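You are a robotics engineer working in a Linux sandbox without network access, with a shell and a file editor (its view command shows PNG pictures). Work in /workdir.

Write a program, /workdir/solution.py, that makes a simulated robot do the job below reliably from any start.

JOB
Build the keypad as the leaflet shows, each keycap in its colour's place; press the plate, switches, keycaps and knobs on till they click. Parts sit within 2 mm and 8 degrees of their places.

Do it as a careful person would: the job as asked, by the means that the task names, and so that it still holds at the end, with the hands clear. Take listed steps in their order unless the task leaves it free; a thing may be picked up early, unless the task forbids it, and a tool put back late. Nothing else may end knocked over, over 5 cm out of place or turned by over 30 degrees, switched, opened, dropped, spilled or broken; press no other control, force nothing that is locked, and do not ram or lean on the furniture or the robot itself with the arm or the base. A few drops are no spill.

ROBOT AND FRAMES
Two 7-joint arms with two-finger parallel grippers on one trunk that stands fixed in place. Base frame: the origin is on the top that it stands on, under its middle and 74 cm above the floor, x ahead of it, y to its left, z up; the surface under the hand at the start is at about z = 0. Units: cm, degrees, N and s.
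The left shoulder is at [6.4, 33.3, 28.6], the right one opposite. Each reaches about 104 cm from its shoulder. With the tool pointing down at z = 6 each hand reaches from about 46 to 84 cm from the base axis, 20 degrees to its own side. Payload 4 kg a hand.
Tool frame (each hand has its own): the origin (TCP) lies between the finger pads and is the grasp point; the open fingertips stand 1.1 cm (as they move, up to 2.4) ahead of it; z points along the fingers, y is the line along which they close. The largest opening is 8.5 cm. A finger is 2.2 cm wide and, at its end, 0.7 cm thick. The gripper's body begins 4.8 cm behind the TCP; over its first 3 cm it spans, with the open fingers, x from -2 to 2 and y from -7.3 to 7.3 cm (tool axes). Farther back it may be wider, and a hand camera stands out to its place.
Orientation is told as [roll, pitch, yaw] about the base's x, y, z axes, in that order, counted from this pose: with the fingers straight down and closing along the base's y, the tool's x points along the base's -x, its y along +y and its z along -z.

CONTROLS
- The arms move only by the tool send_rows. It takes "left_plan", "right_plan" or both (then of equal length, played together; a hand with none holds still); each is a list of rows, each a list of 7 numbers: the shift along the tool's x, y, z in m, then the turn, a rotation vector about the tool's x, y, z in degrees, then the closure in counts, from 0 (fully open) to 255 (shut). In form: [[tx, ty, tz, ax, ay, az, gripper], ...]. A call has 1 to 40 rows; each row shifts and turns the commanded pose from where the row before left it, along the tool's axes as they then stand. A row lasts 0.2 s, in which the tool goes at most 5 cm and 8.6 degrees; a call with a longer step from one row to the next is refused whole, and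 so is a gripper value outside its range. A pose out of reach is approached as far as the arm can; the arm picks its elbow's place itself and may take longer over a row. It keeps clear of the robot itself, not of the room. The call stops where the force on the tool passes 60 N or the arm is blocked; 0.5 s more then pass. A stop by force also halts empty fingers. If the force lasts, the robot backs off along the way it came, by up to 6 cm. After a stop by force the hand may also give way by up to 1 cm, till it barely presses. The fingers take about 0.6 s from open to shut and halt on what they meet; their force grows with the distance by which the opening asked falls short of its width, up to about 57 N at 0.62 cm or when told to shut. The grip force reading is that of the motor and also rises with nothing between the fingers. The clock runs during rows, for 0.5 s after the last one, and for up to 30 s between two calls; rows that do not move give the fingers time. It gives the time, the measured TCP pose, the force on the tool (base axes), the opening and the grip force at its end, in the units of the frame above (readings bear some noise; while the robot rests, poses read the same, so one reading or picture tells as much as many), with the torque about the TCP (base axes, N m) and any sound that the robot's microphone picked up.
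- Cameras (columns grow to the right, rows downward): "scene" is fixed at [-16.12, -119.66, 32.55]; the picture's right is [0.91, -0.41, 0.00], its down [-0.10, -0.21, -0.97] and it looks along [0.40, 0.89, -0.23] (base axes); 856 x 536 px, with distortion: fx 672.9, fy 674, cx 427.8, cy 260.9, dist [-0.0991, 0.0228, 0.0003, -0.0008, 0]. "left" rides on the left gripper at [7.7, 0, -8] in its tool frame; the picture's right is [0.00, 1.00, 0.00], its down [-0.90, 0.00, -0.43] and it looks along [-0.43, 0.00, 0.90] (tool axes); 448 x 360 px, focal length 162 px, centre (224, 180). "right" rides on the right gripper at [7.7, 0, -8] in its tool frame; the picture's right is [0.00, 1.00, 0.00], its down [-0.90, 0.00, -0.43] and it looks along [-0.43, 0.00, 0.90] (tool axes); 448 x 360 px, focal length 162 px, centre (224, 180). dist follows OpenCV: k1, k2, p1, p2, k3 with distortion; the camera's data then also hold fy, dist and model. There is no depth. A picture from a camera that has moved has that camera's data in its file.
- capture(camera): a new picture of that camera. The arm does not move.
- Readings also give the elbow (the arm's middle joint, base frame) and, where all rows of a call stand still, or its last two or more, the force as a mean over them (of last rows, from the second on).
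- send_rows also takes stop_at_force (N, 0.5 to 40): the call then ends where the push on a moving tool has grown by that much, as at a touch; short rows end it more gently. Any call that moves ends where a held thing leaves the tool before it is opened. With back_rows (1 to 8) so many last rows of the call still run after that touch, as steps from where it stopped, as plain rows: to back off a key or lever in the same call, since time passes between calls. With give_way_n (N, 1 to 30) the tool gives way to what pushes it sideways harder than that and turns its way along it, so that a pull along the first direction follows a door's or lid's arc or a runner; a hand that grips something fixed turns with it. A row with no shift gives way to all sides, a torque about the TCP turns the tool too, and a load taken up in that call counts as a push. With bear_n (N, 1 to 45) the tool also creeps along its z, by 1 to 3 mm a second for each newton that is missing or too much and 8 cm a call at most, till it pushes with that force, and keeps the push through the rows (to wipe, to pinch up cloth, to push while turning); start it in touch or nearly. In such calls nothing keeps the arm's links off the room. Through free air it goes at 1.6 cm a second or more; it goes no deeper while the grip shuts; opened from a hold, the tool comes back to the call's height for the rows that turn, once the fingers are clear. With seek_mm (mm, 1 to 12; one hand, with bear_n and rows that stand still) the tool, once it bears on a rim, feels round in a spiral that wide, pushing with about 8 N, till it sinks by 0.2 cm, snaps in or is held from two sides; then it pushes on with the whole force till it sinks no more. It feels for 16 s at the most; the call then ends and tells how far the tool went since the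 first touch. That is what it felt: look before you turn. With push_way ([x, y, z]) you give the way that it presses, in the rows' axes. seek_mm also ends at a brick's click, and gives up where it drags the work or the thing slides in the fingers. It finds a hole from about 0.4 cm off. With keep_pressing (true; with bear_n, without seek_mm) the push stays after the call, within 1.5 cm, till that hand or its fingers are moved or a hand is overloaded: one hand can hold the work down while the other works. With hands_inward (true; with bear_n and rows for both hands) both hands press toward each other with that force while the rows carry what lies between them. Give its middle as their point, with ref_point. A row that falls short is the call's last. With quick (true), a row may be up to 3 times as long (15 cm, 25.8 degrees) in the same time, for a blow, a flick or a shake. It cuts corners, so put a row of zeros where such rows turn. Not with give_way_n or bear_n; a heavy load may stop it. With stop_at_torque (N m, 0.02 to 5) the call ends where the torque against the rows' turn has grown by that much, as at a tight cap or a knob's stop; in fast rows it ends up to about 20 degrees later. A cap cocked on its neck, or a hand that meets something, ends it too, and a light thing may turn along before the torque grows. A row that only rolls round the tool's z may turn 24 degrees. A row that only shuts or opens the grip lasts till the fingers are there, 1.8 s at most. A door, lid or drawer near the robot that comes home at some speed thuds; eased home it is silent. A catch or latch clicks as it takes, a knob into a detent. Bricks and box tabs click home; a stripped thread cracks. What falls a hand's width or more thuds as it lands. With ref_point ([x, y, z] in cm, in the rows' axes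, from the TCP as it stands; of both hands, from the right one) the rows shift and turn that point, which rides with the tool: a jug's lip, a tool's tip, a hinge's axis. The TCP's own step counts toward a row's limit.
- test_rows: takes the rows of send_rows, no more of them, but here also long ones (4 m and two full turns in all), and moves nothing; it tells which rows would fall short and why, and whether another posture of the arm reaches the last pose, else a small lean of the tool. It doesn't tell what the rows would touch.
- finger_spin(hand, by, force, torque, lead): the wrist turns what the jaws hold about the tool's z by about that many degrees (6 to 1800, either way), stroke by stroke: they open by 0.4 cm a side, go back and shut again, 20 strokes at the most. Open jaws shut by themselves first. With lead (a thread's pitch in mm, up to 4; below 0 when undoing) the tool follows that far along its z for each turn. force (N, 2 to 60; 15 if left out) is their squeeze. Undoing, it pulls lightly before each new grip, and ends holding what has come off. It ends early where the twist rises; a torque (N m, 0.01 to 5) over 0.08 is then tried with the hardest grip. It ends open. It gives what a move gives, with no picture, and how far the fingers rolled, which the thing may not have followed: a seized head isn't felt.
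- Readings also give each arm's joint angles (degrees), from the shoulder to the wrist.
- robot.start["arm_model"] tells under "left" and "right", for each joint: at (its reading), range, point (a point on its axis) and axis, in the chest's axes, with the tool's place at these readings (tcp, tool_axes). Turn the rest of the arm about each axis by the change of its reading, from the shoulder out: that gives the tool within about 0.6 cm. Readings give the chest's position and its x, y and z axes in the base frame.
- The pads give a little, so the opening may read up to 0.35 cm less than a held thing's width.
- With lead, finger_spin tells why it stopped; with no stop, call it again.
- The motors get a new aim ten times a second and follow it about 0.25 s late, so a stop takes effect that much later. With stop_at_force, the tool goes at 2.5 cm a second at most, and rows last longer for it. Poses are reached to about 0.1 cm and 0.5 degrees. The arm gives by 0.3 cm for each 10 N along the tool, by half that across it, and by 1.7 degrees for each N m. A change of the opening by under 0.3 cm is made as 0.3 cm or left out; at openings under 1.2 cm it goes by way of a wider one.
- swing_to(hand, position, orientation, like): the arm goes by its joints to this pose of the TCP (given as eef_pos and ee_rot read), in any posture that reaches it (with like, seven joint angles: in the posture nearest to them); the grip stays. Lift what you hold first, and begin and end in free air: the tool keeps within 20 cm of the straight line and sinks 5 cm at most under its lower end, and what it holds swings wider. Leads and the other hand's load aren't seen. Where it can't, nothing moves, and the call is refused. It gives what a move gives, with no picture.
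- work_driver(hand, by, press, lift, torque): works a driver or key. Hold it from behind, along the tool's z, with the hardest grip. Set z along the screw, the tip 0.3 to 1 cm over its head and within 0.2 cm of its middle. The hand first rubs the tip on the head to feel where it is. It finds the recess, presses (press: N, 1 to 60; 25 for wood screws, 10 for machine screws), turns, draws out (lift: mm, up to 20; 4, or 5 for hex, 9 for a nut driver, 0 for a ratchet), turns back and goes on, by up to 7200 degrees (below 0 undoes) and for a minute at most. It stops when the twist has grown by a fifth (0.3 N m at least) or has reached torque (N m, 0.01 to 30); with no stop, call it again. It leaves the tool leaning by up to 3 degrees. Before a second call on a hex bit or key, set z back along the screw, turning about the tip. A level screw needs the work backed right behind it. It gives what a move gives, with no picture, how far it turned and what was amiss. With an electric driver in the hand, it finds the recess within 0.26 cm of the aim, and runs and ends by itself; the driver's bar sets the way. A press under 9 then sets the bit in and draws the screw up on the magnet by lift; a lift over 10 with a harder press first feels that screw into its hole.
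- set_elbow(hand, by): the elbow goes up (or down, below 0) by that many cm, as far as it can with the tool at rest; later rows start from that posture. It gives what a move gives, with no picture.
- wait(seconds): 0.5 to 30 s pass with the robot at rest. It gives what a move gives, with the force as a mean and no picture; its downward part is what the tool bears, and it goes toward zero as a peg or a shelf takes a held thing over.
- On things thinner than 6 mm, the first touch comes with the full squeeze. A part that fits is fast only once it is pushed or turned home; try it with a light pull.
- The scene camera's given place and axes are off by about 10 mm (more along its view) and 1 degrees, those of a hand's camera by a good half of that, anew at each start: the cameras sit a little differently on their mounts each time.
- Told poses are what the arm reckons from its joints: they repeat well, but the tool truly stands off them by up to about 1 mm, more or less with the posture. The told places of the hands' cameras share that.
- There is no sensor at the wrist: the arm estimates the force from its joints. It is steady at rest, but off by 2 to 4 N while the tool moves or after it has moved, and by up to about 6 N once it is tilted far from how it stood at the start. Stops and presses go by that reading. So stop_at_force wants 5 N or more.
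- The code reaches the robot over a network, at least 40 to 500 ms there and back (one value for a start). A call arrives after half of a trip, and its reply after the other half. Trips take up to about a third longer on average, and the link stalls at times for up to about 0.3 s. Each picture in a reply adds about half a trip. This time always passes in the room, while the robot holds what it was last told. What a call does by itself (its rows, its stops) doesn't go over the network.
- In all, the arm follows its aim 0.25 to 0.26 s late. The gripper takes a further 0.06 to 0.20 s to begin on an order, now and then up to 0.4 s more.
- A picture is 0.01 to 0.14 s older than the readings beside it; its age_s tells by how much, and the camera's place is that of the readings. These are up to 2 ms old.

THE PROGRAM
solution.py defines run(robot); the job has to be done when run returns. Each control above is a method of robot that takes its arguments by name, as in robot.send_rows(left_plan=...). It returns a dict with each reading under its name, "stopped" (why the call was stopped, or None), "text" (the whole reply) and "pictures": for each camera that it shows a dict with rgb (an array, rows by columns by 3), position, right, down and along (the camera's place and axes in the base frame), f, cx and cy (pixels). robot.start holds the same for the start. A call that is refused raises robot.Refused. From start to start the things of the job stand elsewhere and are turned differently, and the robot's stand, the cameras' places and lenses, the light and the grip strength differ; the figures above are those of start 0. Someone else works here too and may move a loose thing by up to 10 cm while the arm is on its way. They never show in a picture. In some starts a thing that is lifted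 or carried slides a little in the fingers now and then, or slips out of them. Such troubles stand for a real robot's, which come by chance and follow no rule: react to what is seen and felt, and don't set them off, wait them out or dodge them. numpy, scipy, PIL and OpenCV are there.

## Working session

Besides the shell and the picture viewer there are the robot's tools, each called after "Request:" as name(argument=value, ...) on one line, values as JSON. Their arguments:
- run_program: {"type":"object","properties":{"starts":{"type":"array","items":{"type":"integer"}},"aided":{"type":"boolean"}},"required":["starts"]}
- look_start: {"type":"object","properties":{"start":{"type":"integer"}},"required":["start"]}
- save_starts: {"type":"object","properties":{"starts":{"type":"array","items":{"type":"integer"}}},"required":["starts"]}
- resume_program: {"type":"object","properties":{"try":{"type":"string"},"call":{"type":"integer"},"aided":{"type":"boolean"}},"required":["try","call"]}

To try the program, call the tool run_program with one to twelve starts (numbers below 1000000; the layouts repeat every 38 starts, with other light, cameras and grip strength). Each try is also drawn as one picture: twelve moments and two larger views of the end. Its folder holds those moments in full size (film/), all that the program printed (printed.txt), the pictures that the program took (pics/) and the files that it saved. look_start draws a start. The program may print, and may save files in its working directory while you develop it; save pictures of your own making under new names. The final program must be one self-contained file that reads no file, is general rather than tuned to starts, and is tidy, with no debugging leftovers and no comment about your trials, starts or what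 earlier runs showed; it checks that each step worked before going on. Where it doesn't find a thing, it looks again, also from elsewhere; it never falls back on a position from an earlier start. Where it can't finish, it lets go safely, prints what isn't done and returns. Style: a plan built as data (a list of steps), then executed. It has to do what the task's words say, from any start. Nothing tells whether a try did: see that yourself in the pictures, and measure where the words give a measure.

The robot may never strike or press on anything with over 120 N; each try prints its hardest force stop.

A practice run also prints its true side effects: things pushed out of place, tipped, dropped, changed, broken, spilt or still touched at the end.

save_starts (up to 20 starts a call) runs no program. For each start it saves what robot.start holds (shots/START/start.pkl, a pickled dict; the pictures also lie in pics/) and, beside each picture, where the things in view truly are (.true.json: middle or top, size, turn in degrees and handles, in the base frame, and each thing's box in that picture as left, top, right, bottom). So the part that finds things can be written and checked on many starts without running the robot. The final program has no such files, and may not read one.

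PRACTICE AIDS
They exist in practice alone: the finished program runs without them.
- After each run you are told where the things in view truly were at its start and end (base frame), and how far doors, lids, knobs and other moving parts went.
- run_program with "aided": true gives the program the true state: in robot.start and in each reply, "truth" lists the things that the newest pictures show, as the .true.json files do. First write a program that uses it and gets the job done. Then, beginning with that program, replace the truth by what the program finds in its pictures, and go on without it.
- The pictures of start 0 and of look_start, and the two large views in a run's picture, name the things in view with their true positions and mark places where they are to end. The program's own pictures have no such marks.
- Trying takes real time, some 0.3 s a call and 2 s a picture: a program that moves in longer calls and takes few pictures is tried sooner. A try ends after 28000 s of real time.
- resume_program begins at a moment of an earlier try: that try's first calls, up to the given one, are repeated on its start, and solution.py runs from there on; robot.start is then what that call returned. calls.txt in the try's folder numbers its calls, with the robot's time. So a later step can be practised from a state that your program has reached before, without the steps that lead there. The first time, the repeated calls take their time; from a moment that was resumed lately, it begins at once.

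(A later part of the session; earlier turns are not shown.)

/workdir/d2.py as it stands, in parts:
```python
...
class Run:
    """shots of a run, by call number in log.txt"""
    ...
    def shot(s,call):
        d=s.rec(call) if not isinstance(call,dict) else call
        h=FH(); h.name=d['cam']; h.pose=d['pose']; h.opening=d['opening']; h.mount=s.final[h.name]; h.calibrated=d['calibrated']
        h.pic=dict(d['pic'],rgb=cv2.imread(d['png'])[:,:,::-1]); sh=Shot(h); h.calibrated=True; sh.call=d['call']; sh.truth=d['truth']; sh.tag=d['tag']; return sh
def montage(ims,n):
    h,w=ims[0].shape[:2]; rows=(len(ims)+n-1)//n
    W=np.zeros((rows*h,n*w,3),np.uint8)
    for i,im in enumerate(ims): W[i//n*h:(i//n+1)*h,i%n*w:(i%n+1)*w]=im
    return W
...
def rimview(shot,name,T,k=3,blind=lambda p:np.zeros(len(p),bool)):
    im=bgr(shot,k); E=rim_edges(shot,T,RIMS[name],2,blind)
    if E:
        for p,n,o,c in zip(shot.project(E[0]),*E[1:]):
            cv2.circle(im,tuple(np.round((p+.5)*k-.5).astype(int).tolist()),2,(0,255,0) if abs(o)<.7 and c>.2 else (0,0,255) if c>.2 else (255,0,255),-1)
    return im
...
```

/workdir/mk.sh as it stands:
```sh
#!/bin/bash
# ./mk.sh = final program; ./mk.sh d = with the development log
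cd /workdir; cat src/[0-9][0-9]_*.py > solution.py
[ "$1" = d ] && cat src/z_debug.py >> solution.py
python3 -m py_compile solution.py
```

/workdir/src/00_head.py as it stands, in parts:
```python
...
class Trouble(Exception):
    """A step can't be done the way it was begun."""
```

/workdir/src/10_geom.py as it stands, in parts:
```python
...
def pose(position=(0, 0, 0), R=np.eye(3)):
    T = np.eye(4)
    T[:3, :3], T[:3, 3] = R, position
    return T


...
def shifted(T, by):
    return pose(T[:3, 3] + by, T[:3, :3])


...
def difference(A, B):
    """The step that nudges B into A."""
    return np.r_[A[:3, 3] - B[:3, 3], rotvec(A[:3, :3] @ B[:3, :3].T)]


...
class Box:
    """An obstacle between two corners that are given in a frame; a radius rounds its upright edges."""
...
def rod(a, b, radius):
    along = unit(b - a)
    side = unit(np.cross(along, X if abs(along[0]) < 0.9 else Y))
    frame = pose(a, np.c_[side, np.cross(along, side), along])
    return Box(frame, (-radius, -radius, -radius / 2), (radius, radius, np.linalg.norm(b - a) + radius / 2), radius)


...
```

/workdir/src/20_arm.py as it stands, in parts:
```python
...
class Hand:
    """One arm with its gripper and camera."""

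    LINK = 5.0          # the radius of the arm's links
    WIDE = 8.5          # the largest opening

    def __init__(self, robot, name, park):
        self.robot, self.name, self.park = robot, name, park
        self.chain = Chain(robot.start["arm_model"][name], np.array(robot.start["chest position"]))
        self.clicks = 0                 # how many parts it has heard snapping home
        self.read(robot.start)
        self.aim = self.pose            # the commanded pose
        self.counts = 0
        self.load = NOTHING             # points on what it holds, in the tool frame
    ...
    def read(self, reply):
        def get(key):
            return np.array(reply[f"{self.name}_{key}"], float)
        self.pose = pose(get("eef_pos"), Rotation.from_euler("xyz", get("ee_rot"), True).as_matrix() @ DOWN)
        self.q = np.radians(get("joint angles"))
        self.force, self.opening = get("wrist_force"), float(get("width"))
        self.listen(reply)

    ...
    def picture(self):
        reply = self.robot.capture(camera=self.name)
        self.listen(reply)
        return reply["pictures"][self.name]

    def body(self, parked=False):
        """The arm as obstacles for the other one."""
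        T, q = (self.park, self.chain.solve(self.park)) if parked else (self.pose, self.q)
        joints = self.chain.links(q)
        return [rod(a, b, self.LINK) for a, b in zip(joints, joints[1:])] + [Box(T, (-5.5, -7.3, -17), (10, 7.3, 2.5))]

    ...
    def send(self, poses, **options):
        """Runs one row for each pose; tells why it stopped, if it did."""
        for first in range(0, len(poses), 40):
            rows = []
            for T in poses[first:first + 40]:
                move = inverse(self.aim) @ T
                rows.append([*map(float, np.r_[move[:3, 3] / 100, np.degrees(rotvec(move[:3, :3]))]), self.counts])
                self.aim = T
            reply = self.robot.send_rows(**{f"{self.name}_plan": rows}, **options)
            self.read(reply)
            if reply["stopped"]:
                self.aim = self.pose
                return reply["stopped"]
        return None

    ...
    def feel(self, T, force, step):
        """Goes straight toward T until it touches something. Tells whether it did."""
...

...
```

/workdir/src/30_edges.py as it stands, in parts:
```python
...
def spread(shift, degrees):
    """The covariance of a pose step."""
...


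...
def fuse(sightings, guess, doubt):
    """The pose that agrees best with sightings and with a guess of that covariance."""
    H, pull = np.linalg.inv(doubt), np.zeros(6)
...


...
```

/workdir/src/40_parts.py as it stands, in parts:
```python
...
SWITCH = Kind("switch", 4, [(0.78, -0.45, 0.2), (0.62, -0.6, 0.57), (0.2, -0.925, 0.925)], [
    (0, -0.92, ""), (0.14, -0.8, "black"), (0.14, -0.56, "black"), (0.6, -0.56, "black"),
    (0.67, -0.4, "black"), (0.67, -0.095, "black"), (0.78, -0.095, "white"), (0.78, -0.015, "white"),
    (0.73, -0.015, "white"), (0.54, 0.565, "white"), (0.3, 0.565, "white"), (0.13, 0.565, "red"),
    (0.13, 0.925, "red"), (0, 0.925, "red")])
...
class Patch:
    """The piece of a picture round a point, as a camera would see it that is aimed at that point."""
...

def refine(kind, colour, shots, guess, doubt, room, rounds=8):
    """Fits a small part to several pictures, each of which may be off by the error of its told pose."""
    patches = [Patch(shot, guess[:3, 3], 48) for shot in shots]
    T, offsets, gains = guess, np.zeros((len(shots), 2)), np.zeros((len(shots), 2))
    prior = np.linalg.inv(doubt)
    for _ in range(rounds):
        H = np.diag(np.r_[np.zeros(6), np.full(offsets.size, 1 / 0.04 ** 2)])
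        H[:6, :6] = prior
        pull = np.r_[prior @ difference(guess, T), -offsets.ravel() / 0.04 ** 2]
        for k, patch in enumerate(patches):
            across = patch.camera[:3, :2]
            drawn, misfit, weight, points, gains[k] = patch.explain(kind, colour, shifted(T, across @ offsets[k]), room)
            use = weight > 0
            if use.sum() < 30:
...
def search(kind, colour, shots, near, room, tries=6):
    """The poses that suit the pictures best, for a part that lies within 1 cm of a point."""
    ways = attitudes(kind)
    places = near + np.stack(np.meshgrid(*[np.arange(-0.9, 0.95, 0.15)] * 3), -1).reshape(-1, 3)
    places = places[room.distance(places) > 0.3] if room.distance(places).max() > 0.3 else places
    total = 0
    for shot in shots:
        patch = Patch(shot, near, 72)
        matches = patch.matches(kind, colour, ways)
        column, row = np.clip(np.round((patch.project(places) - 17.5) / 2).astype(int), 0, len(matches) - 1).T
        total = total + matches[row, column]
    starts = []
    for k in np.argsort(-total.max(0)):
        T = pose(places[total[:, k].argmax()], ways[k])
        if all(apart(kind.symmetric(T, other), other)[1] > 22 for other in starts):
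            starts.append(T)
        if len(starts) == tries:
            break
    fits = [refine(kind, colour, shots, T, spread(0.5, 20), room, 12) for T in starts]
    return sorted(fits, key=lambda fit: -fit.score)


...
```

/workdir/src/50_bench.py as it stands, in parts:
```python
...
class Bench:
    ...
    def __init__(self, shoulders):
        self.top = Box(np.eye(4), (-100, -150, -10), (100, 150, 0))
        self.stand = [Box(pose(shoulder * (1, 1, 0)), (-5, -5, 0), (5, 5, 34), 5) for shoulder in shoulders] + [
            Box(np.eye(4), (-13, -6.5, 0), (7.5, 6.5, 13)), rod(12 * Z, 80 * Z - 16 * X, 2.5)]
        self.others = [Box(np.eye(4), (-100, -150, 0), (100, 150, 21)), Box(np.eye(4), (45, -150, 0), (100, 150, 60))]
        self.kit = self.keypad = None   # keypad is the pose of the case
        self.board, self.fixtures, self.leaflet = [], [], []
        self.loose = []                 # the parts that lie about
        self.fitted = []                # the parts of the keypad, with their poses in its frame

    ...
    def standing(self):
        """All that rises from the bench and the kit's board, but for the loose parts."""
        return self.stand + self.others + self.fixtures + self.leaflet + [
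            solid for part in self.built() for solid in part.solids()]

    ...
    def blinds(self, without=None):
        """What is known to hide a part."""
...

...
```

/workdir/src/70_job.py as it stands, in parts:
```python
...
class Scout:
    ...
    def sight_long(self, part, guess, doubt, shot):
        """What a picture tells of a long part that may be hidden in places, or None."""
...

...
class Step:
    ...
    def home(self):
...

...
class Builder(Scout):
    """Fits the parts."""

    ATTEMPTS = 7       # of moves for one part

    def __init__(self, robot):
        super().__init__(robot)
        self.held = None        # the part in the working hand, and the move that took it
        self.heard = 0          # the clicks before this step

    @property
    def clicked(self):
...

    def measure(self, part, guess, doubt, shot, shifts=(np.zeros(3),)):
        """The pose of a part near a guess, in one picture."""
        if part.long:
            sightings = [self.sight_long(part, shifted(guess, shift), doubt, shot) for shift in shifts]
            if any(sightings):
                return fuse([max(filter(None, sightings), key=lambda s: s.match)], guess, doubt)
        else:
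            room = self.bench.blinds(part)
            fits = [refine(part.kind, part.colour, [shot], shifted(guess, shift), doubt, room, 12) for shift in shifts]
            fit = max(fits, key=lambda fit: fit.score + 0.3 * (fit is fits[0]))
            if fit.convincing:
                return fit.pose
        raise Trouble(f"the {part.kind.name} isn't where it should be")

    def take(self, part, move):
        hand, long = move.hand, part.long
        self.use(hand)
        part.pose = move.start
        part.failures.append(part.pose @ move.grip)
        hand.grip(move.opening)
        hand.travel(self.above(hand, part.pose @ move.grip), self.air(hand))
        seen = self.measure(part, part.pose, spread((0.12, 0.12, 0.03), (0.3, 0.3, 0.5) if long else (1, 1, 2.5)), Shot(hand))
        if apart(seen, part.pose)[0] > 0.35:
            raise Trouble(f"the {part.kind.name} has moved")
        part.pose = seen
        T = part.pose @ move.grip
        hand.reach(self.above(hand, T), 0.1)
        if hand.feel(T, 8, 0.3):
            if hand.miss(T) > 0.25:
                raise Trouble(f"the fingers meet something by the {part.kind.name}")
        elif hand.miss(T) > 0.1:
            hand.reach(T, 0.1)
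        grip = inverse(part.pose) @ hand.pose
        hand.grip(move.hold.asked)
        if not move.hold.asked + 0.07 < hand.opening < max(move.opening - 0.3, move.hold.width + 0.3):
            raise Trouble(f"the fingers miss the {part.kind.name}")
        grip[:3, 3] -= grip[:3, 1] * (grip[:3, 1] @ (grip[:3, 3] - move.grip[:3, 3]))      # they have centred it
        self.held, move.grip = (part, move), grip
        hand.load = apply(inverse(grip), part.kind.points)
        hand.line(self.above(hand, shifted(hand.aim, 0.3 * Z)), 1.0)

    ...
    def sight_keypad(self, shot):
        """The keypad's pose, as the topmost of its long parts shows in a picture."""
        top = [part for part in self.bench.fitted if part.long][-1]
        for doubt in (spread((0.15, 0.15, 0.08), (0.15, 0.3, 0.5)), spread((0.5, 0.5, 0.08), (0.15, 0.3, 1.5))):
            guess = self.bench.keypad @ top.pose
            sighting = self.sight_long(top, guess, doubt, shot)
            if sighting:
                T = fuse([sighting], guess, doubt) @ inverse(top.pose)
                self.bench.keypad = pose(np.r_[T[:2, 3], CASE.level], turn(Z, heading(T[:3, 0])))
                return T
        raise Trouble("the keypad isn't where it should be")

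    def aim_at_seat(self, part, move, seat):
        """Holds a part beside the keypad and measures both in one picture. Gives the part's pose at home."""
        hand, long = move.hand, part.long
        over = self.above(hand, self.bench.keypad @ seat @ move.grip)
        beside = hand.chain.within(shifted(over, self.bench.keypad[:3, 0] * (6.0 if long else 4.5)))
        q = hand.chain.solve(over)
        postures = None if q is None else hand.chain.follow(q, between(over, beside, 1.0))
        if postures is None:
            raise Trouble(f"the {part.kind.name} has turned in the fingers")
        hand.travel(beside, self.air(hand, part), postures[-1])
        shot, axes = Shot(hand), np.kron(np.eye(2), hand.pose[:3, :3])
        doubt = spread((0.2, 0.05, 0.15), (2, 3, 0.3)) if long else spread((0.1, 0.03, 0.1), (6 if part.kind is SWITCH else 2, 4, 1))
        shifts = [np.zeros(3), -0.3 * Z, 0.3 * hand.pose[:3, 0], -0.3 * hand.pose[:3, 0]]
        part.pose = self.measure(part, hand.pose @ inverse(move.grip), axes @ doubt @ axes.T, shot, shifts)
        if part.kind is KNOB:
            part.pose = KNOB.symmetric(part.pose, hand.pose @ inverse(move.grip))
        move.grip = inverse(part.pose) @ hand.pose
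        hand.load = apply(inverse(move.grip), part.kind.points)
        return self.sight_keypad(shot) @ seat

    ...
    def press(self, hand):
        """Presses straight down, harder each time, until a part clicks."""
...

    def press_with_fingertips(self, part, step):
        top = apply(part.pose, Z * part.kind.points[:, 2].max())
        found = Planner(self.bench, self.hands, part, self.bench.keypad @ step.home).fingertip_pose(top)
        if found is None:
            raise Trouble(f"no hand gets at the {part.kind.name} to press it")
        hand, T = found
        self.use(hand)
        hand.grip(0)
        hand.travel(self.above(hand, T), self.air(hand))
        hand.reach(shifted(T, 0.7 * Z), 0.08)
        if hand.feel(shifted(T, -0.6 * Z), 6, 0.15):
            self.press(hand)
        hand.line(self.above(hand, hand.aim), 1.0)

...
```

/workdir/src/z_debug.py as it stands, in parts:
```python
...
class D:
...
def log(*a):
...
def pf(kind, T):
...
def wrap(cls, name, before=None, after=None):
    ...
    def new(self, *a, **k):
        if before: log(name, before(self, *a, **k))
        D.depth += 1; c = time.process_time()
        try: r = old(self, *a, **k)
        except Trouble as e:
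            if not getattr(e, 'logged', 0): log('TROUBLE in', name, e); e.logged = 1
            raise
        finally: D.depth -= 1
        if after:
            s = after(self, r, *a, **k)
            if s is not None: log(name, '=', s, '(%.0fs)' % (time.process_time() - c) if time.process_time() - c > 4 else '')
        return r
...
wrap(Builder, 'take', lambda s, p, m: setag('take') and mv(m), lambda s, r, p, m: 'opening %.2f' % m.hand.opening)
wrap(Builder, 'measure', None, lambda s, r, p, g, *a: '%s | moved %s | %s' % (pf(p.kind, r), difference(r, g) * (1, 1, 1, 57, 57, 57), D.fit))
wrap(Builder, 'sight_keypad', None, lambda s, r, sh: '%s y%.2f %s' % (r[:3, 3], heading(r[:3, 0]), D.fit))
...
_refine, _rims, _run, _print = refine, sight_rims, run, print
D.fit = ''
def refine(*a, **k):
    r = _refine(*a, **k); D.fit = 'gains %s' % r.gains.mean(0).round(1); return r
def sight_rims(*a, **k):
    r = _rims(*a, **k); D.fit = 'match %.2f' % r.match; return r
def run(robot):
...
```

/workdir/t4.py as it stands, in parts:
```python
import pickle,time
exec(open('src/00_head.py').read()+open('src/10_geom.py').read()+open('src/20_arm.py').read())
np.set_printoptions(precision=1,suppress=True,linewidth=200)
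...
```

```bash
cd /workdir && cat > t34.py <<'E'
exec(open('d2.py').read())
r=Run('019_start0')
ims=[]
for c in (178,424,473,580+9):
    s=r.shot(c); T=pose((21.7,-43.06,2.36))
    im=rimview(s,'plate',T,2); ims.append(im[60:660,150:820]); print(s.call,s.tag)
cv2.imwrite('tmp/a.png',montage(ims,2))
E
./py t34.py; tail -32 runs/019_start0/log.txt | grep -v "stopped in row\|let_go\|aim_at_seat\|bear = 1.5\|inspect inspect\|take = \|fit = " | sed 's/TRUE //; s/  */ /g' | cut -c1-165
```

```text
178 beside
424 beside
473 beside
587 beside
 709 1459.6 lay_down [ 30.02 -71.09 2.11]
 716 1491.4 feel = False off [-0.02 0.03 0.06] F [ 1. -1.1 -1.2] w 2.00 
 725 1504.0 inspect = True right [ 29.81 -70.83 2.05] t92 y1 err [-0.09 -0.02 0.05] t90 y1.0 
 725 1504.0 take right open 3.0 [ 29.83 -71.47 3.94] y-89 l-7 s0 -> [ 30.02 -69.66 3.6 ] y-90 l57 s0 release 28 rest 0
 729 1520.4 measure = [ 29.82 -70.83 2.05] t93 y88 err [-0.08 -0.02 0.05] t90 y1.0 | moved [ 0.01 0. 0. 0.09 -0.13 -0.02] | gains [3.9 1.7] 
 731 1524.2 feel = False off [ 0.03 -0.02 -0.06] F [ 0.9 -2. 0.3] w 3.07 
 733 1527.4 lay_down [ 30.02 -71.09 2.21]
 738 1550.3 feel = False off [ 0.02 -0.06 0.06] F [ 2.2 -0.7 -1.2] w 1.96 
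 748 1577.1 inspect = True right [ 29.96 -70.67 1.85] t0 y9 err [-0.04 0.03 -0.06] t0 y-53.0 
 748 1577.1 take right open 3.0 [ 29.93 -70.67 3.78] y9 l20 s0 -> [ 21.71 -51.28 6.33] y90 l20 s0 SEAT
 751 1586.3 measure = [ 29.97 -70.68 1.85] t0 y9 err [-0.03 0.02 -0.06] t0 y-53.0 | moved [ 0.01 -0.02 -0. 0.27 0.17 -0.39] | gains [3.7 3.2] 
 753 1590.3 feel = False off [ 0.01 -0.09 0.02] F [ 0.8 -0.4 0.6] w 3.07 
 758 1599.4 measure = [ 26.21 -51.29 6.66] t2 y89 err [ 0.01 0.01 -0.05] t0 y28.0 | moved [-0.02 0.01 -0.01 -0.03 -1.71 -0.6 ] | gains [0.6 2.7] 
 758 1599.4 sight_keypad = [ 21.69 -43.06 1.01] y-0.03 match 0.96 
 761 1605.8 feel = False off [0.02 0.02 0.15] F [ 0.7 -0.8 4.6] w 2.00 
 762 1607.8 bear = 10 {} tip [ 21.73 -50.47 4.19] F [ 0.5 -0.7 9.4] w 2.00 
 763 1609.6 bear = 16 {} tip [ 21.72 -50.49 4.18] F [ 0.2 -0.2 15.1] w 2.00 
 764 1611.4 bear = 23 {} tip [ 21.73 -50.49 4.15] F [-0.1 0.3 23.3] w 2.00 
 765 1613.2 ! send_rows heard: snap
 765 1613.2 bear = 31 {} tip [ 21.72 -50.5 3.82] F [ 1.4 2.1 28.6] w 2.00 
 770 1618.9 sight_keypad = [ 21.7 -43.07 1.03] y-0.04 match 0.98 
 770 1618.9 measure = [ 21.68 -51.26 4.42] t2 y93 err [-0.02 0.05 0.01] t0 y31.0 | moved [-0.01 0. -0. 1.44 1.9 2.83] | gains [2.4 3.8] 
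```

View /workdir/tmp/a.png

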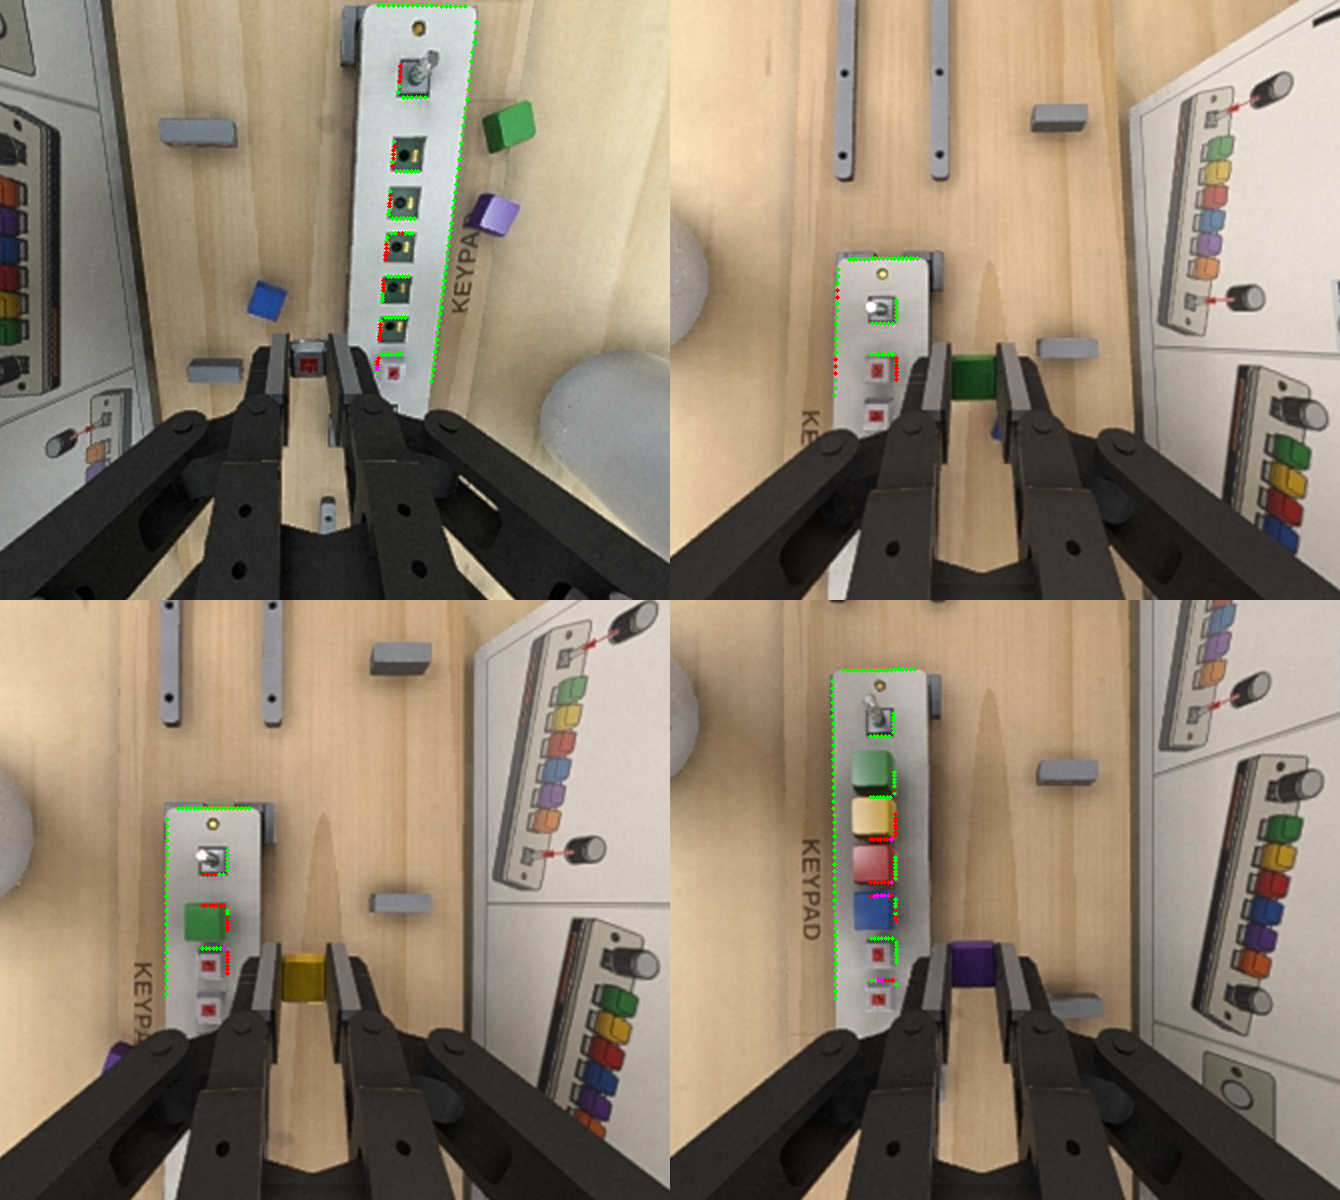

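```bash
cd /workdir && cat > ed.py <<'E'
def sub(p, old, new, count=1):
    p = 'src/' + p; s = open(p).read()
    assert s.count(old) >= 1, ('NOT FOUND', p, old[:70])
    assert count != 1 or s.count(old) == 1, ('MANY', p, old[:70])
    open(p, 'w').write(s.replace(old, new))
def between(p, a, b, new):
    """replaces from the start of a up to (not including) b"""
    p = 'src/' + p; s = open(p).read(); i = s.index(a); j = s.index(b, i) if b else len(s)
    open(p, 'w').write(s[:i] + new + s[j:])
E
python3 - <<'E'
from ed import *
sub('20_arm.py','''    LINK = 5.0          # the radius of the arm's links
''','''    LINK = 5.0          # the radius of the arm's links
    BERTH = 0.8         # how much wider the robot takes its own body to be
''')
sub('20_arm.py','''        return [rod(a, b, self.LINK) for a, b in zip(joints, joints[1:])] + [Box(T, (-5.5, -7.3, -17), (10, 7.3, 2.5))]''',
'''        return [Box(T, (-6.5, -8.3, -17), (11, 8.3, 3.5))] + [
            rod(a, b, self.LINK + self.BERTH) for a, b in zip(joints, joints[1:])]''')
sub('20_arm.py','''            if reply["stopped"]:
                self.aim = self.pose
                return reply["stopped"]
''','''            if reply["stopped"] or "out of reach" in reply["text"]:
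                self.aim = self.pose
                return reply["stopped"] or f"the {self.name} arm falls short"
''')
sub('50_bench.py','''        self.stand = [Box(pose(shoulder * (1, 1, 0)), (-5, -5, 0), (5, 5, 34), 5) for shoulder in shoulders] + [
            Box(np.eye(4), (-13, -6.5, 0), (7.5, 6.5, 13)), rod(12 * Z, 80 * Z - 16 * X, 2.5)]
''','''        self.stand, self.berth = ([
            *(rod(shoulder * (1, 1, 0), shoulder + 3 * Z, Hand.LINK + more) for shoulder in shoulders),
            Box(np.eye(4), (-13, -6.5 - more, 0), (7.5 + more, 6.5 + more, 13 + more)),
            rod(12 * Z, 80 * Z - 16 * X, 2.5 + more)] for more in (0, Hand.BERTH))
''')
sub('50_bench.py','return self.stand + self.others','return self.berth + self.others')
sub('40_parts.py','def refine(kind, colour, shots, guess, doubt, room, rounds=8):','def refine(kind, colour, shots, guess, doubt, room, start=None):')
sub('40_parts.py','''    patches = [Patch(shot, guess[:3, 3], 48) for shot in shots]
    T, offsets, gains = guess, np.zeros((len(shots), 2)), np.zeros((len(shots), 2))
    prior = np.linalg.inv(doubt)
    for _ in range(rounds):''','''    T = guess if start is None else start
    patches = [Patch(shot, T[:3, 3], 48) for shot in shots]
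    offsets, gains = np.zeros((len(shots), 2)), np.zeros((len(shots), 2))
    prior = np.linalg.inv(doubt)
    for _ in range(12):''')
sub('40_parts.py','spread(0.5, 20), room, 12)','spread(0.5, 20), room)')
between('70_job.py','    def measure(','    def take(','''    def measure(self, part, guess, doubt, shot, shifts=(np.zeros(3),), least=2.2):
        """The pose of a part near a guess, in one picture."""
        if part.long:
            sightings = [self.sight_long(part, shifted(guess, shift), doubt, shot) for shift in shifts]
            if any(sightings):
                return fuse([max(filter(None, sightings), key=lambda s: s.match)], guess, doubt)
        else:
            room = self.bench.blinds(part)
            fits = [refine(part.kind, part.colour, [shot], guess, doubt, room, shifted(guess, shift)) for shift in shifts]
            fit = max(fits, key=lambda fit: fit.score + 0.3 * (fit is fits[0]))
            if fit.score > least:
                return fit.pose
        raise Trouble(f"the {part.kind.name} isn't where it should be")

''')
sub('70_job.py','spread((0.1, 0.03, 0.1), (6 if part.kind is SWITCH else 2, 4, 1))','spread((0.06, 0.03, 0.08), (3 if part.kind is SWITCH else 1.5, 3, 1))')
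sub('70_job.py','axes @ doubt @ axes.T, shot, shifts)','axes @ doubt @ axes.T, shot, shifts, 1.2)')
sub('70_job.py','(spread((0.15, 0.15, 0.08), (0.15, 0.3, 0.5)), spread((0.5, 0.5, 0.08), (0.15, 0.3, 1.5)))','(spread((0.15, 0.15, 0.04), (0.1, 0.2, 0.5)), spread((0.5, 0.5, 0.04), (0.1, 0.2, 1.5)))')
sub('70_job.py','''        if hand.feel(shifted(T, -0.6 * Z), 6, 0.15):
            self.press(hand)
''','''        hand.feel(shifted(T, -0.4 * Z), 6, 0.15)
        self.press(hand)
''')
sub('70_job.py','ATTEMPTS = 7 ','ATTEMPTS = 10')
sub('z_debug.py',"""wrap(Builder, 'measure', None, lambda s, r, p, g, *a: '%s | moved %s | %s' % (pf(p.kind, r), difference(r, g) * (1, 1, 1, 57, 57, 57), D.fit))""",
"""def boxes(room): return [(b.pose, b.half, b.radius) for b in room.things]
def rec(s, p, g, d, sh, *a):
    D.shots[-1].setdefault('measures', []).append(dict(kind=p.kind.name, colour=p.colour, guess=g, doubt=d, blinds=boxes(s.bench.blinds(p)), keypad=s.bench.keypad, fitted=[(f.kind.name, f.pose) for f in s.bench.fitted])); D.best = -9
_measure = Builder.measure
def measure(s, *a):
    rec(s, *a); return _measure(s, *a)
Builder.measure = measure
wrap(Builder, 'measure', None, lambda s, r, p, g, *a: '%s | moved %s | %s' % (pf(p.kind, r), (difference(r, g) * (1, 1, 1, 57, 57, 57)).round(2), D.fit))""")
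sub('z_debug.py',"""r = _refine(*a, **k); D.fit = 'gains %s' % r.gains.mean(0).round(1); return r""","""r = _refine(*a, **k)
    if r.score > D.best: D.fit, D.best = 'gains %s' % r.gains.mean(0).round(1), r.score
    return r""")
sub('z_debug.py',"D.fit = ''","D.fit = ''; D.best = -9")
sub('z_debug.py',"log('TROUBLE in', name, e)","log('TROUBLE in', name, e, D.fit if name == 'measure' else '')")
E
./mk.sh d
```

```text
(no output)
```

Request:
run_program(starts=[1,2,3,4,5,6,7,23], aided=true)

```text
start 1: the program ran to its end; ended at 1595 s after 817 calls; force stops 0; side effects: none; picture: runs/021_start1/film.png
truly, at the start (base frame, cm): keypad circuit board middle [31.3, -30.4, 3.5], turned -90.0 degrees; switch plate middle [31.3, -55.6, 2.5], turned -90.0 degrees; key switch middle [26.6, -40.0, 1.9], turned 83.0 degrees; key switch middle [14.3, -35.8, 0.7], turned -132.0 degrees; key switch middle [12.0, -48.8, 0.8], turned -80.0 degrees; key switch middle [29.7, -8.9, 0.7], turned 177.0 degrees; key switch middle [16.6, -33.9, 1.9], turned 6.0 degrees; key switch middle [16.4, -9.7, 0.9], turned -60.0 degrees; square keycap middle [27.8, -48.6, 1.6], turned -93.0 degrees; square keycap middle [23.1, -76.9, 0.6], turned -92.0 degrees; square keycap middle [28.7, -70.0, 1.6], turned 139.0 degrees; square keycap middle [35.1, -78.3, 0.6], turned -117.0 degrees; square keycap middle [13.5, -57.0, 0.6], turned -119.0 degrees; square keycap middle [29.7, -76.8, 0.6], turned -80.0 degrees; encoder knob middle [33.1, -9.9, 1.0], turned -1.0 degrees; encoder knob middle [21.0, -73.5, 1.9], turned -176.0 degrees
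truly, at the end (base frame, cm): keypad circuit board middle [21.7, -43.1, 3.5], turned -90.0 degrees; switch plate middle [21.7, -43.1, 2.6], turned -90.0 degrees; key switch middle [21.7, -42.0, 3.0], turned 90.0 degrees; key switch middle [21.7, -48.3, 3.0], turned -180.0 degrees; key switch middle [21.7, -44.1, 3.0], turned -90.0 degrees; key switch middle [21.7, -46.2, 3.0], turned -179.0 degrees; key switch middle [21.7, -39.9, 3.0], turned 90.0 degrees; key switch middle [21.7, -37.8, 3.0], turned 90.0 degrees; square keycap middle [21.7, -37.8, 4.1], turned 0.0 degrees; square keycap middle [21.7, -39.9, 4.1], turned -180.0 degrees; square keycap middle [21.7, -42.0, 4.1], turned 1.0 degrees; square keycap middle [21.7, -44.1, 4.1], turned 90.0 degrees; square keycap middle [21.7, -46.2, 4.1], turned 0.0 degrees; square keycap middle [21.7, -48.3, 4.1], turned 180.0 degrees; encoder knob middle [21.7, -51.3, 4.4], turned 82.0 degrees; encoder knob middle [21.7, -34.9, 4.4], turned -55.0 degrees
orange keycap at -5.2: stopped in row 7 (right hand): the held thing left the tool; the commanded pose is now the measured one
calls 817 shots 142 sim 1595 cpu 187 real 2165

start 2: the program ran to its end; ended at 1002 s after 500 calls; force stops 0; side effects: none; picture: runs/021_start2/film.png
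truly, at the start (base frame, cm): keypad circuit board middle [31.3, -30.4, 3.5], turned -90.0 degrees; switch plate middle [31.3, -55.6, 2.5], turned -90.0 degrees; key switch middle [18.3, -9.4, 0.7], turned -78.0 degrees; key switch middle [17.8, -15.2, 1.9], turned -129.0 degrees; key switch middle [23.0, -17.1, 1.8], turned 164.0 degrees; key switch middle [34.6, -14.5, 1.9], turned -144.0 degrees; key switch middle [38.0, -21.2, 0.8], turned 19.0 degrees; key switch middle [15.1, -31.8, 0.7], turned 124.0 degrees; square keycap middle [28.2, -40.1, 1.6], turned 89.0 degrees; square keycap middle [28.0, -65.6, 1.6], turned -175.0 degrees; square keycap middle [31.9, -77.5, 0.6], turned 91.0 degrees; square keycap middle [16.7, -47.4, 1.6], turned 122.0 degrees; square keycap middle [27.1, -57.8, 1.6], turned 159.0 degrees; square keycap middle [16.4, -68.9, 1.6], turned -109.0 degrees; encoder knob middle [25.3, -11.5, 1.9], turned 34.0 degrees; encoder knob middle [15.0, -53.0, 1.0], turned 91.0 degrees
truly, at the end (base frame, cm): keypad circuit board middle [24.0, -40.1, 3.8], turned -80.0 degrees; switch plate middle [23.9, -40.2, 2.9], turned -80.0 degrees; key switch middle [24.1, -41.2, 3.3], turned 101.0 degrees; key switch middle [23.4, -37.1, 3.3], turned -80.0 degrees; key switch middle [23.8, -39.1, 3.3], turned -80.0 degrees; key switch middle [23.0, -35.0, 3.3], turned -170.0 degrees; key switch middle [29.0, -19.1, 1.8], turned -89.0 degrees; square keycap middle [29.4, -37.4, 1.6], turned 87.0 degrees; square keycap middle [28.2, -62.8, 1.6], turned -176.0 degrees; square keycap middle [31.9, -77.5, 0.6], turned 91.0 degrees; square keycap middle [17.8, -44.1, 1.6], turned 121.0 degrees; square keycap middle [18.5, -56.3, 1.6], turned 146.0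 degrees; square keycap middle [16.5, -65.7, 1.6], turned -111.0 degrees; encoder knob middle [27.8, -8.6, 1.9], turned 32.0 degrees; encoder knob middle [15.0, -53.0, 1.0], turned 91.0 degrees; address label middle [19.8, -85.5, 7.5], turned -90.0 degrees
switch at -3.2: stopped in row 20 (left hand): the arm was blocked (upper arm on something outside); the commanded pose is now the measured one
switch at -3.2: the left hand falls short of its aim
switch at -3.2: the left hand falls short of its aim
switch at -3.2: the left hand falls short of its aim
switch at -3.2: the left hand falls short of its aim
switch at -3.2: the left hand falls short of its aim
switch at -3.2: the keypad isn't where it should be
not done: switch at -3.2
calls 500 shots 88 sim 1002 cpu 141 real 1623

start 3: the program ran to its end; ended at 5011 s after 2560 calls; force stops 0; side effects: none; picture: runs/021_start3/film.png
truly, at the start (base frame, cm): keypad circuit board middle [31.3, -30.4, 3.5], turned -90.0 degrees; switch plate middle [31.3, -55.6, 2.5], turned -90.0 degrees; key switch middle [16.6, -26.5, 1.9], turned -96.0 degrees; key switch middle [16.7, -8.1, 0.9], turned 81.0 degrees; key switch middle [37.6, -10.8, 0.7], turned -140.0 degrees; key switch middle [23.0, -9.6, 0.9], turned 158.0 degrees; key switch middle [26.2, -29.0, 1.9], turned -18.0 degrees; key switch middle [17.3, -44.6, 1.9], turned 4.0 degrees; square keycap middle [13.2, -56.0, 0.6], turned -67.0 degrees; square keycap middle [17.0, -48.3, 1.6], turned 111.0 degrees; square keycap middle [23.6, -76.9, 0.6], turned 165.0 degrees; square keycap middle [17.2, -76.0, 1.0], turned 69.0 degrees; square keycap middle [27.3, -45.0, 1.6], turned 171.0 degrees; square keycap middle [28.6, -40.5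, 1.6], turned -85.0 degrees; encoder knob middle [20.8, -24.2, 1.9], turned 59.0 degrees; encoder knob middle [20.6, -63.5, 1.9], turned 153.0 degrees
truly, at the end (base frame, cm): keypad circuit board middle [21.7, -43.0, 3.5], turned -90.0 degrees; switch plate middle [21.7, -43.0, 2.6], turned -90.0 degrees; key switch middle [21.7, -39.9, 3.0], turned 0.0 degrees; key switch middle [21.7, -37.8, 3.0], turned -90.0 degrees; key switch middle [21.7, -46.2, 3.0], turned 0.0 degrees; key switch middle [23.0, -9.6, 0.9], turned 158.0 degrees; key switch middle [21.7, -42.0, 3.0], turned 90.0 degrees; key switch middle [21.7, -44.1, 3.0], turned -90.0 degrees; square keycap middle [13.2, -56.0, 0.6], turned -67.0 degrees; square keycap middle [17.0, -48.3, 1.6], turned 111.0 degrees; square keycap middle [23.6, -76.9, 0.6], turned 165.0 degrees; square keycap middle [17.2, -76.0, 1.0], turned 69.0 degrees; square keycap middle [27.3, -45.0, 1.6], turned 171.0 degrees; square keycap middle [28.6, -40.5, 1.6], turned -85.0 degrees; encoder knob middle [20.8, -24.2, 1.9], turned 59.0 degrees; encoder knob middle [20.6, -63.5, 1.9], turned 153.0 degrees
switch at -5.2: the switch isn't to be found
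switch at -5.2: the switch isn't to be found
switch at -5.2: the switch isn't to be found
switch at -5.2: the switch isn't to be found
switch at -5.2: the switch isn't to be found
switch at -5.2: the switch isn't to be found
switch at -5.2: the switch isn't to be found
switch at -5.2: the switch isn't to be found
switch at -5.2: the switch isn't to be found
switch at -5.2: the switch isn't to be found
not done: switch at -5.2
calls 2560 shots 910 sim 5011 cpu 742 real 4952

start 4: the program ran to its end; ended at 1399 s after 715 calls; force stops 0; side effects: none; picture: runs/021_start4/film.png
truly, at the start (base frame, cm): keypad circuit board middle [31.3, -30.4, 3.5], turned -90.0 degrees; switch plate middle [31.3, -55.6, 2.5], turned -90.0 degrees; key switch middle [21.3, -26.7, 1.9], turned 129.0 degrees; key switch middle [21.1, -8.5, 0.9], turned -163.0 degrees; key switch middle [17.2, -19.9, 1.9], turned -101.0 degrees; key switch middle [30.1, -8.1, 0.9], turned -10.0 degrees; key switch middle [26.4, -40.6, 1.9], turned 125.0 degrees; key switch middle [14.4, -32.8, 0.7], turned 144.0 degrees; square keycap middle [15.2, -47.6, 1.0], turned 1.0 degrees; square keycap middle [27.1, -76.7, 0.6], turned 130.0 degrees; square keycap middle [15.3, -74.9, 1.0], turned -164.0 degrees; square keycap middle [26.4, -51.0, 1.6], turned 151.0 degrees; square keycap middle [26.3, -34.0, 1.6], turned 76.0 degrees; square keycap middle [24.5, -66.5, 1.6], turned -69.0 degrees; encoder knob middle [34.9, -14.1, 1.9], turned -170.0 degrees; encoder knob middle [20.1, -56.7, 1.9], turned 171.0 degrees
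truly, at the end (base frame, cm): keypad circuit board middle [21.8, -43.0, 3.5], turned -90.0 degrees; switch plate middle [21.8, -43.0, 2.6], turned -90.0 degrees; key switch middle [21.8, -44.1, 3.0], turned -90.0 degrees; key switch middle [21.8, -39.9, 3.0], turned -180.0 degrees; key switch middle [21.8, -42.0, 3.0], turned 0.0 degrees; key switch middle [21.8, -37.8, 3.0], turned 90.0 degrees; key switch middle [21.8, -46.2, 3.0], turned 90.0 degrees; key switch middle [21.8, -48.3, 3.0], turned -180.0 degrees; square keycap middle [21.8, -37.8, 4.1], turned -91.0 degrees; square keycap middle [21.8, -39.9, 4.1], turned -90.0 degrees; square keycap middle [21.8, -42.0, 4.1], turned 90.0 degrees; square keycap middle [21.8, -44.1, 4.1], turned 90.0 degrees; square keycap middle [21.8, -46.2, 4.1], turned 1.0 degrees; square keycap middle [21.8, -48.3, 4.1], turned 1.0 degrees; encoder knob middle [21.8, -34.8, 4.4], turned -159.0 degrees; encoder knob middle [21.8, -51.2, 4.4], turned -172.0 degrees
red keycap at +1.1: the keycap doesn't go in
knob at +8.2: the right hand finds no free way
calls 715 shots 123 sim 1399 cpu 157 real 2126

start 5: the program ran to its end; ended at 819 s after 408 calls; force stops 0; side effects: none; picture: runs/021_start5/film.png
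truly, at the start (base frame, cm): keypad circuit board middle [31.3, -30.4, 3.5], turned -90.0 degrees; switch plate middle [31.3, -55.6, 2.5], turned -90.0 degrees; key switch middle [37.4, -15.0, 0.7], turned -90.0 degrees; key switch middle [28.7, -15.4, 1.9], turned 61.0 degrees; key switch middle [26.3, -22.0, 1.9], turned 72.0 degrees; key switch middle [28.4, -9.3, 0.9], turned -113.0 degrees; key switch middle [26.9, -42.0, 1.9], turned 94.0 degrees; key switch middle [10.2, -25.3, 0.8], turned -166.0 degrees; square keycap middle [16.8, -68.3, 1.6], turned -60.0 degrees; square keycap middle [27.1, -77.0, 0.6], turned 147.0 degrees; square keycap middle [18.6, -74.7, 1.6], turned 64.0 degrees; square keycap middle [25.2, -69.8, 1.6], turned -91.0 degrees; square keycap middle [27.2, -54.4, 1.6], turned 71.0 degrees; square keycap middle [27.1, -33.9, 1.6], turned 151.0 degrees; encoder knob middle [14.7, -40.4, 1.2], turned -122.0 degrees; encoder knob middle [33.0, -76.3, 0.9], turned 74.0 degrees
truly, at the end (base frame, cm): keypad circuit board middle [22.7, -38.9, 3.5], turned -93.0 degrees; switch plate middle [22.7, -38.9, 2.6], turned -93.0 degrees; key switch middle [27.6, -28.7, 1.8], turned 180.0 degrees; key switch middle [22.8, -35.8, 3.0], turned 87.0 degrees; key switch middle [28.5, -15.8, 1.8], turned 82.0 degrees; key switch middle [22.9, -33.7, 3.0], turned 87.0 degrees; key switch middle [22.7, -37.9, 3.0], turned 87.0 degrees; key switch middle [28.5, -18.4, 1.7], turned -92.0 degrees; square keycap middle [16.5, -64.7, 1.6], turned -60.0 degrees; square keycap middle [27.1, -77.0, 0.6], turned 147.0 degrees; square keycap middle [18.0, -74.9, 0.6], turned -110.0 degrees; square keycap middle [24.8, -66.4, 1.6], turned -95.0 degrees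; square keycap middle [27.5, -51.1, 1.6], turned 72.0 degrees; square keycap middle [28.1, -30.8, 1.6], turned 148.0 degrees; encoder knob middle [15.5, -40.4, 0.9], turned -127.0 degrees; encoder knob middle [33.0, -76.3, 0.9], turned 74.0 degrees
switch at -1.1: stopped in row 33 (left hand): the arm was blocked (upper arm on something outside); the commanded pose is now the measured one
switch at -1.1: the fingers meet something by the switch
switch at -1.1: the fingers meet something by the switch
switch at -1.1: the left hand falls short of its aim
switch at -1.1: the fingers meet something by the switch
switch at -1.1: the fingers meet something by the switch
switch at -1.1: the fingers meet something by the switch
not done: switch at -1.1
calls 408 shots 79 sim 819 cpu 133 real 1292

start 6: the program ran to its end; ended at 1528 s after 724 calls; force stops 0; side effects: none; picture: runs/021_start6/film.png
truly, at the start (base frame, cm): keypad circuit board middle [31.3, -30.4, 3.5], turned -90.0 degrees; switch plate middle [31.3, -55.6, 2.5], turned -90.0 degrees; key switch middle [26.5, -8.6, 0.9], turned -33.0 degrees; key switch middle [22.5, -26.6, 1.9], turned -148.0 degrees; key switch middle [37.4, -18.0, 0.7], turned -41.0 degrees; key switch middle [19.0, -16.7, 2.5], turned 11.0 degrees; key switch middle [29.8, -11.3, 1.9], turned -173.0 degrees; key switch middle [14.0, -35.6, 0.7], turned -170.0 degrees; square keycap middle [30.3, -38.8, 1.6], turned 133.0 degrees; square keycap middle [33.0, -76.9, 0.6], turned 85.0 degrees; square keycap middle [26.8, -44.7, 1.6], turned 65.0 degrees; square keycap middle [25.5, -62.9, 1.6], turned -19.0 degrees; square keycap middle [14.8, -68.4, 1.0], turned -127.0 degrees; square keycap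 middle [31.9, -73.0, 1.6], turned 75.0 degrees; encoder knob middle [24.0, -13.1, 1.9], turned -157.0 degrees; encoder knob middle [28.5, -77.0, 0.9], turned 82.0 degrees
truly, at the end (base frame, cm): keypad circuit board middle [21.7, -43.1, 3.5], turned -90.0 degrees; switch plate middle [21.7, -43.1, 2.6], turned -90.0 degrees; key switch middle [21.7, -37.8, 3.2], turned -180.0 degrees; key switch middle [21.7, -44.1, 3.0], turned -90.0 degrees; key switch middle [21.7, -42.0, 3.0], turned -90.0 degrees; key switch middle [21.7, -39.9, 3.0], turned -90.0 degrees; key switch middle [21.7, -48.3, 3.0], turned -90.0 degrees; square keycap middle [21.7, -37.8, 4.2], turned -180.0 degrees; square keycap middle [21.7, -39.9, 4.1], turned -90.0 degrees; square keycap middle [21.7, -42.0, 4.1], turned 90.0 degrees; square keycap middle [21.7, -44.1, 4.1], turned 0.0 degrees; square keycap middle [21.7, -46.2, 4.1], turned -180.0 degrees; square keycap middle [21.7, -48.3, 4.1], turned -90.0 degrees; encoder knob middle [21.7, -34.9, 4.4], turned -159.0 degrees; encoder knob middle [21.7, -51.3, 4.4], turned -95.0 degrees; address label middle [19.8, -85.5, 7.5], turned -90.0 degrees
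knob at -8.2: the knob isn't where it should be
calls 724 shots 142 sim 1528 cpu 166 real 2064

start 7: the program ran to its end; ended at 1257 s after 668 calls; force stops 0; side effects: none; picture: runs/021_start7/film.png
truly, at the start (base frame, cm): keypad circuit board middle [31.3, -30.4, 3.5], turned -90.0 degrees; switch plate middle [31.3, -55.6, 2.5], turned -90.0 degrees; key switch middle [34.0, -9.4, 0.9], turned -18.0 degrees; key switch middle [25.9, -26.0, 1.9], turned 53.0 degrees; key switch middle [16.8, -44.5, 1.9], turned 77.0 degrees; key switch middle [28.1, -15.5, 1.9], turned -141.0 degrees; key switch middle [27.2, -11.7, 1.9], turned -149.0 degrees; key switch middle [12.1, -49.0, 0.7], turned 60.0 degrees; square keycap middle [28.7, -74.7, 1.6], turned 41.0 degrees; square keycap middle [27.6, -60.3, 1.6], turned 147.0 degrees; square keycap middle [32.8, -72.8, 1.6], turned -29.0 degrees; square keycap middle [28.5, -69.2, 1.6], turned -96.0 degrees; square keycap middle [24.0, -73.4, 1.6], turned 160.0 degrees; square keycap middle [18.4, -71.2, 1.6], turned 28.0 degrees; encoder knob middle [20.2, -13.5, 1.9], turned 84.0 degrees; encoder knob middle [36.1, -66.9, 0.9], turned 18.0 degrees
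truly, at the end (base frame, cm): keypad circuit board middle [21.7, -43.0, 3.5], turned -90.0 degrees; switch plate middle [21.7, -43.1, 2.6], turned -90.0 degrees; key switch middle [21.7, -37.8, 3.0], turned -180.0 degrees; key switch middle [21.7, -44.1, 3.0], turned 0.0 degrees; key switch middle [21.7, -46.2, 3.0], turned 0.0 degrees; key switch middle [21.7, -42.0, 3.0], turned 90.0 degrees; key switch middle [21.7, -39.9, 3.0], turned -180.0 degrees; key switch middle [21.7, -48.3, 3.0], turned 91.0 degrees; square keycap middle [21.7, -37.8, 4.1], turned -179.0 degrees; square keycap middle [21.7, -39.9, 4.1], turned -179.0 degrees; square keycap middle [21.7, -42.0, 4.1], turned -180.0 degrees; square keycap middle [21.7, -44.1, 4.1], turned 90.0 degrees; square keycap middle [21.7, -46.2, 4.1], turned -179.0 degrees; square keycap middle [21.7, -48.3, 4.1], turned 0.0 degrees; encoder knob middle [21.7, -34.8, 4.4], turned 31.0 degrees; encoder knob middle [21.7, -51.2, 4.4], turned 96.0 degrees
calls 668 shots 140 sim 1257 cpu 182 real 1837

start 23: the program ran to its end; ended at 1352 s after 660 calls; force stops 0; side effects: none; picture: runs/021_start23/film.png
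truly, at the start (base frame, cm): keypad circuit board middle [31.3, -30.4, 3.5], turned -90.0 degrees; switch plate middle [31.3, -55.6, 2.5], turned -90.0 degrees; key switch middle [36.2, -14.9, 0.9], turned 157.0 degrees; key switch middle [26.2, -48.5, 1.9], turned -94.0 degrees; key switch middle [18.5, -56.5, 1.9], turned 3.0 degrees; key switch middle [26.9, -35.7, 1.9], turned 100.0 degrees; key switch middle [15.0, -9.1, 0.9], turned -117.0 degrees; key switch middle [16.5, -40.2, 1.9], turned -114.0 degrees; square keycap middle [30.3, -34.4, 1.6], turned 55.0 degrees; square keycap middle [20.9, -74.7, 1.6], turned -12.0 degrees; square keycap middle [34.4, -74.3, 1.6], turned 78.0 degrees; square keycap middle [36.2, -69.9, 0.6], turned 113.0 degrees; square keycap middle [23.3, -68.6, 1.6], turned 36.0 degrees; square keycap middle [14.9, -74.6, 0.6], turned -173.0 degrees; encoder knob middle [16.4, -20.8, 1.9], turned -47.0 degrees; encoder knob middle [29.2, -72.4, 1.9], turned -110.0 degrees
truly, at the end (base frame, cm): keypad circuit board middle [21.7, -43.1, 3.5], turned -90.0 degrees; switch plate middle [21.7, -43.1, 2.6], turned -90.0 degrees; key switch middle [21.7, -40.0, 3.0], turned 90.0 degrees; key switch middle [21.7, -46.3, 3.0], turned -180.0 degrees; key switch middle [21.7, -48.4, 3.0], turned 0.0 degrees; key switch middle [21.7, -42.1, 3.0], turned 90.0 degrees; key switch middle [21.7, -37.9, 3.0], turned 90.0 degrees; key switch middle [21.7, -44.2, 3.0], turned -180.0 degrees; square keycap middle [21.7, -37.9, 4.1], turned 90.0 degrees; square keycap middle [21.7, -40.0, 4.1], turned -180.0 degrees; square keycap middle [21.7, -42.1, 4.1], turned -91.0 degrees; square keycap middle [21.7, -44.2, 4.1], turned -180.0 degrees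; square keycap middle [21.7, -46.3, 4.1], turned 90.0 degrees; square keycap middle [21.7, -48.4, 4.1], turned -90.0 degrees; encoder knob middle [21.7, -34.9, 4.4], turned -98.0 degrees; encoder knob middle [21.7, -51.3, 4.4], turned -16.0 degrees
switch at -1.1: the left arm falls short
calls 660 shots 132 sim 1352 cpu 145 real 1883
```

```bash
cd /workdir
cat > lg <<'E'
#!/bin/bash
# ./lg run from_call to_call
awk -v a=$2 -v b=$3 '$1>=a && $1<=b' runs/*$1/log.txt | grep -v "the force on the tool changed\|let_go\|aim_at_seat\|bear = 1.5\|inspect inspect\|fit = " | sed 's/TRUE //; s/  */ /g; s/\[ /[/g' | cut -c1-${4:-170}
E
chmod +x lg; for s in 2 5; do n=$(grep -m1 "blocked" runs/021_start$s/log.txt | awk '{print $1}'); ./lg 021_start$s $((n-9)) $((n+1)) 230; done
```

```text
 318 660.2 measure = [27.38 -28.48 1.75] t104 y86 err [-0.02 0.02 0.05] t107 y88.0 | moved [0. -0. -0. -1.73 0.04 -0.7 ] | gains [5. 0.7] 
 320 664.0 feel = False off [0.03 -0.03 -0.02] F [1.2 -0.5 -0.8] w 2.56 
 322 667.0 take = opening 1.57 
 322 667.0 lay_down [27.47 -27.56 1.81]
 323 672.3 ! send_rows stopped in row 20 (left hand): the arm was blocked (upper arm on something outside); the commanded pose is now
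 323 672.3 TROUBLE in travel stopped in row 20 (left hand): the arm was blocked (upper arm on something outside); the commanded pose is now the measured one 
 323 672.3 recover 
 253 493.5 inspect = True left [32.07 -16.68 1.76] t105 y-1 err [0.17 0.11 0.06] t107 y179.0 
 253 493.5 take left open 2.6 [32.01 -17.66 3.68] y-91 l-5 s-1 -> [27.54 -27.69 3.49] y-90 l60 s0 release 40 rest 31
 257 505.6 measure = [32.06 -16.7 1.76] t105 y81 err [0.16 0.09 0.06] t107 y179.0 | moved [-0.01 -0.02 -0. -0.78 -0.45 -1.86] | gains [4.5 0.9] 
 259 509.4 feel = False off [0.02 0.01 -0.01] F [-0.4 -0.2 0.8] w 2.52 
 261 512.0 take = opening 1.56 
 261 512.0 lay_down [27.54 -29.03 1.81]
 262 519.6 ! send_rows stopped in row 33 (left hand): the arm was blocked (upper arm on something outside); the commanded pose is now
 262 519.6 TROUBLE in travel stopped in row 33 (left hand): the arm was blocked (upper arm on something outside); the commanded pose is now the measured one 
 262 519.6 recover 
```

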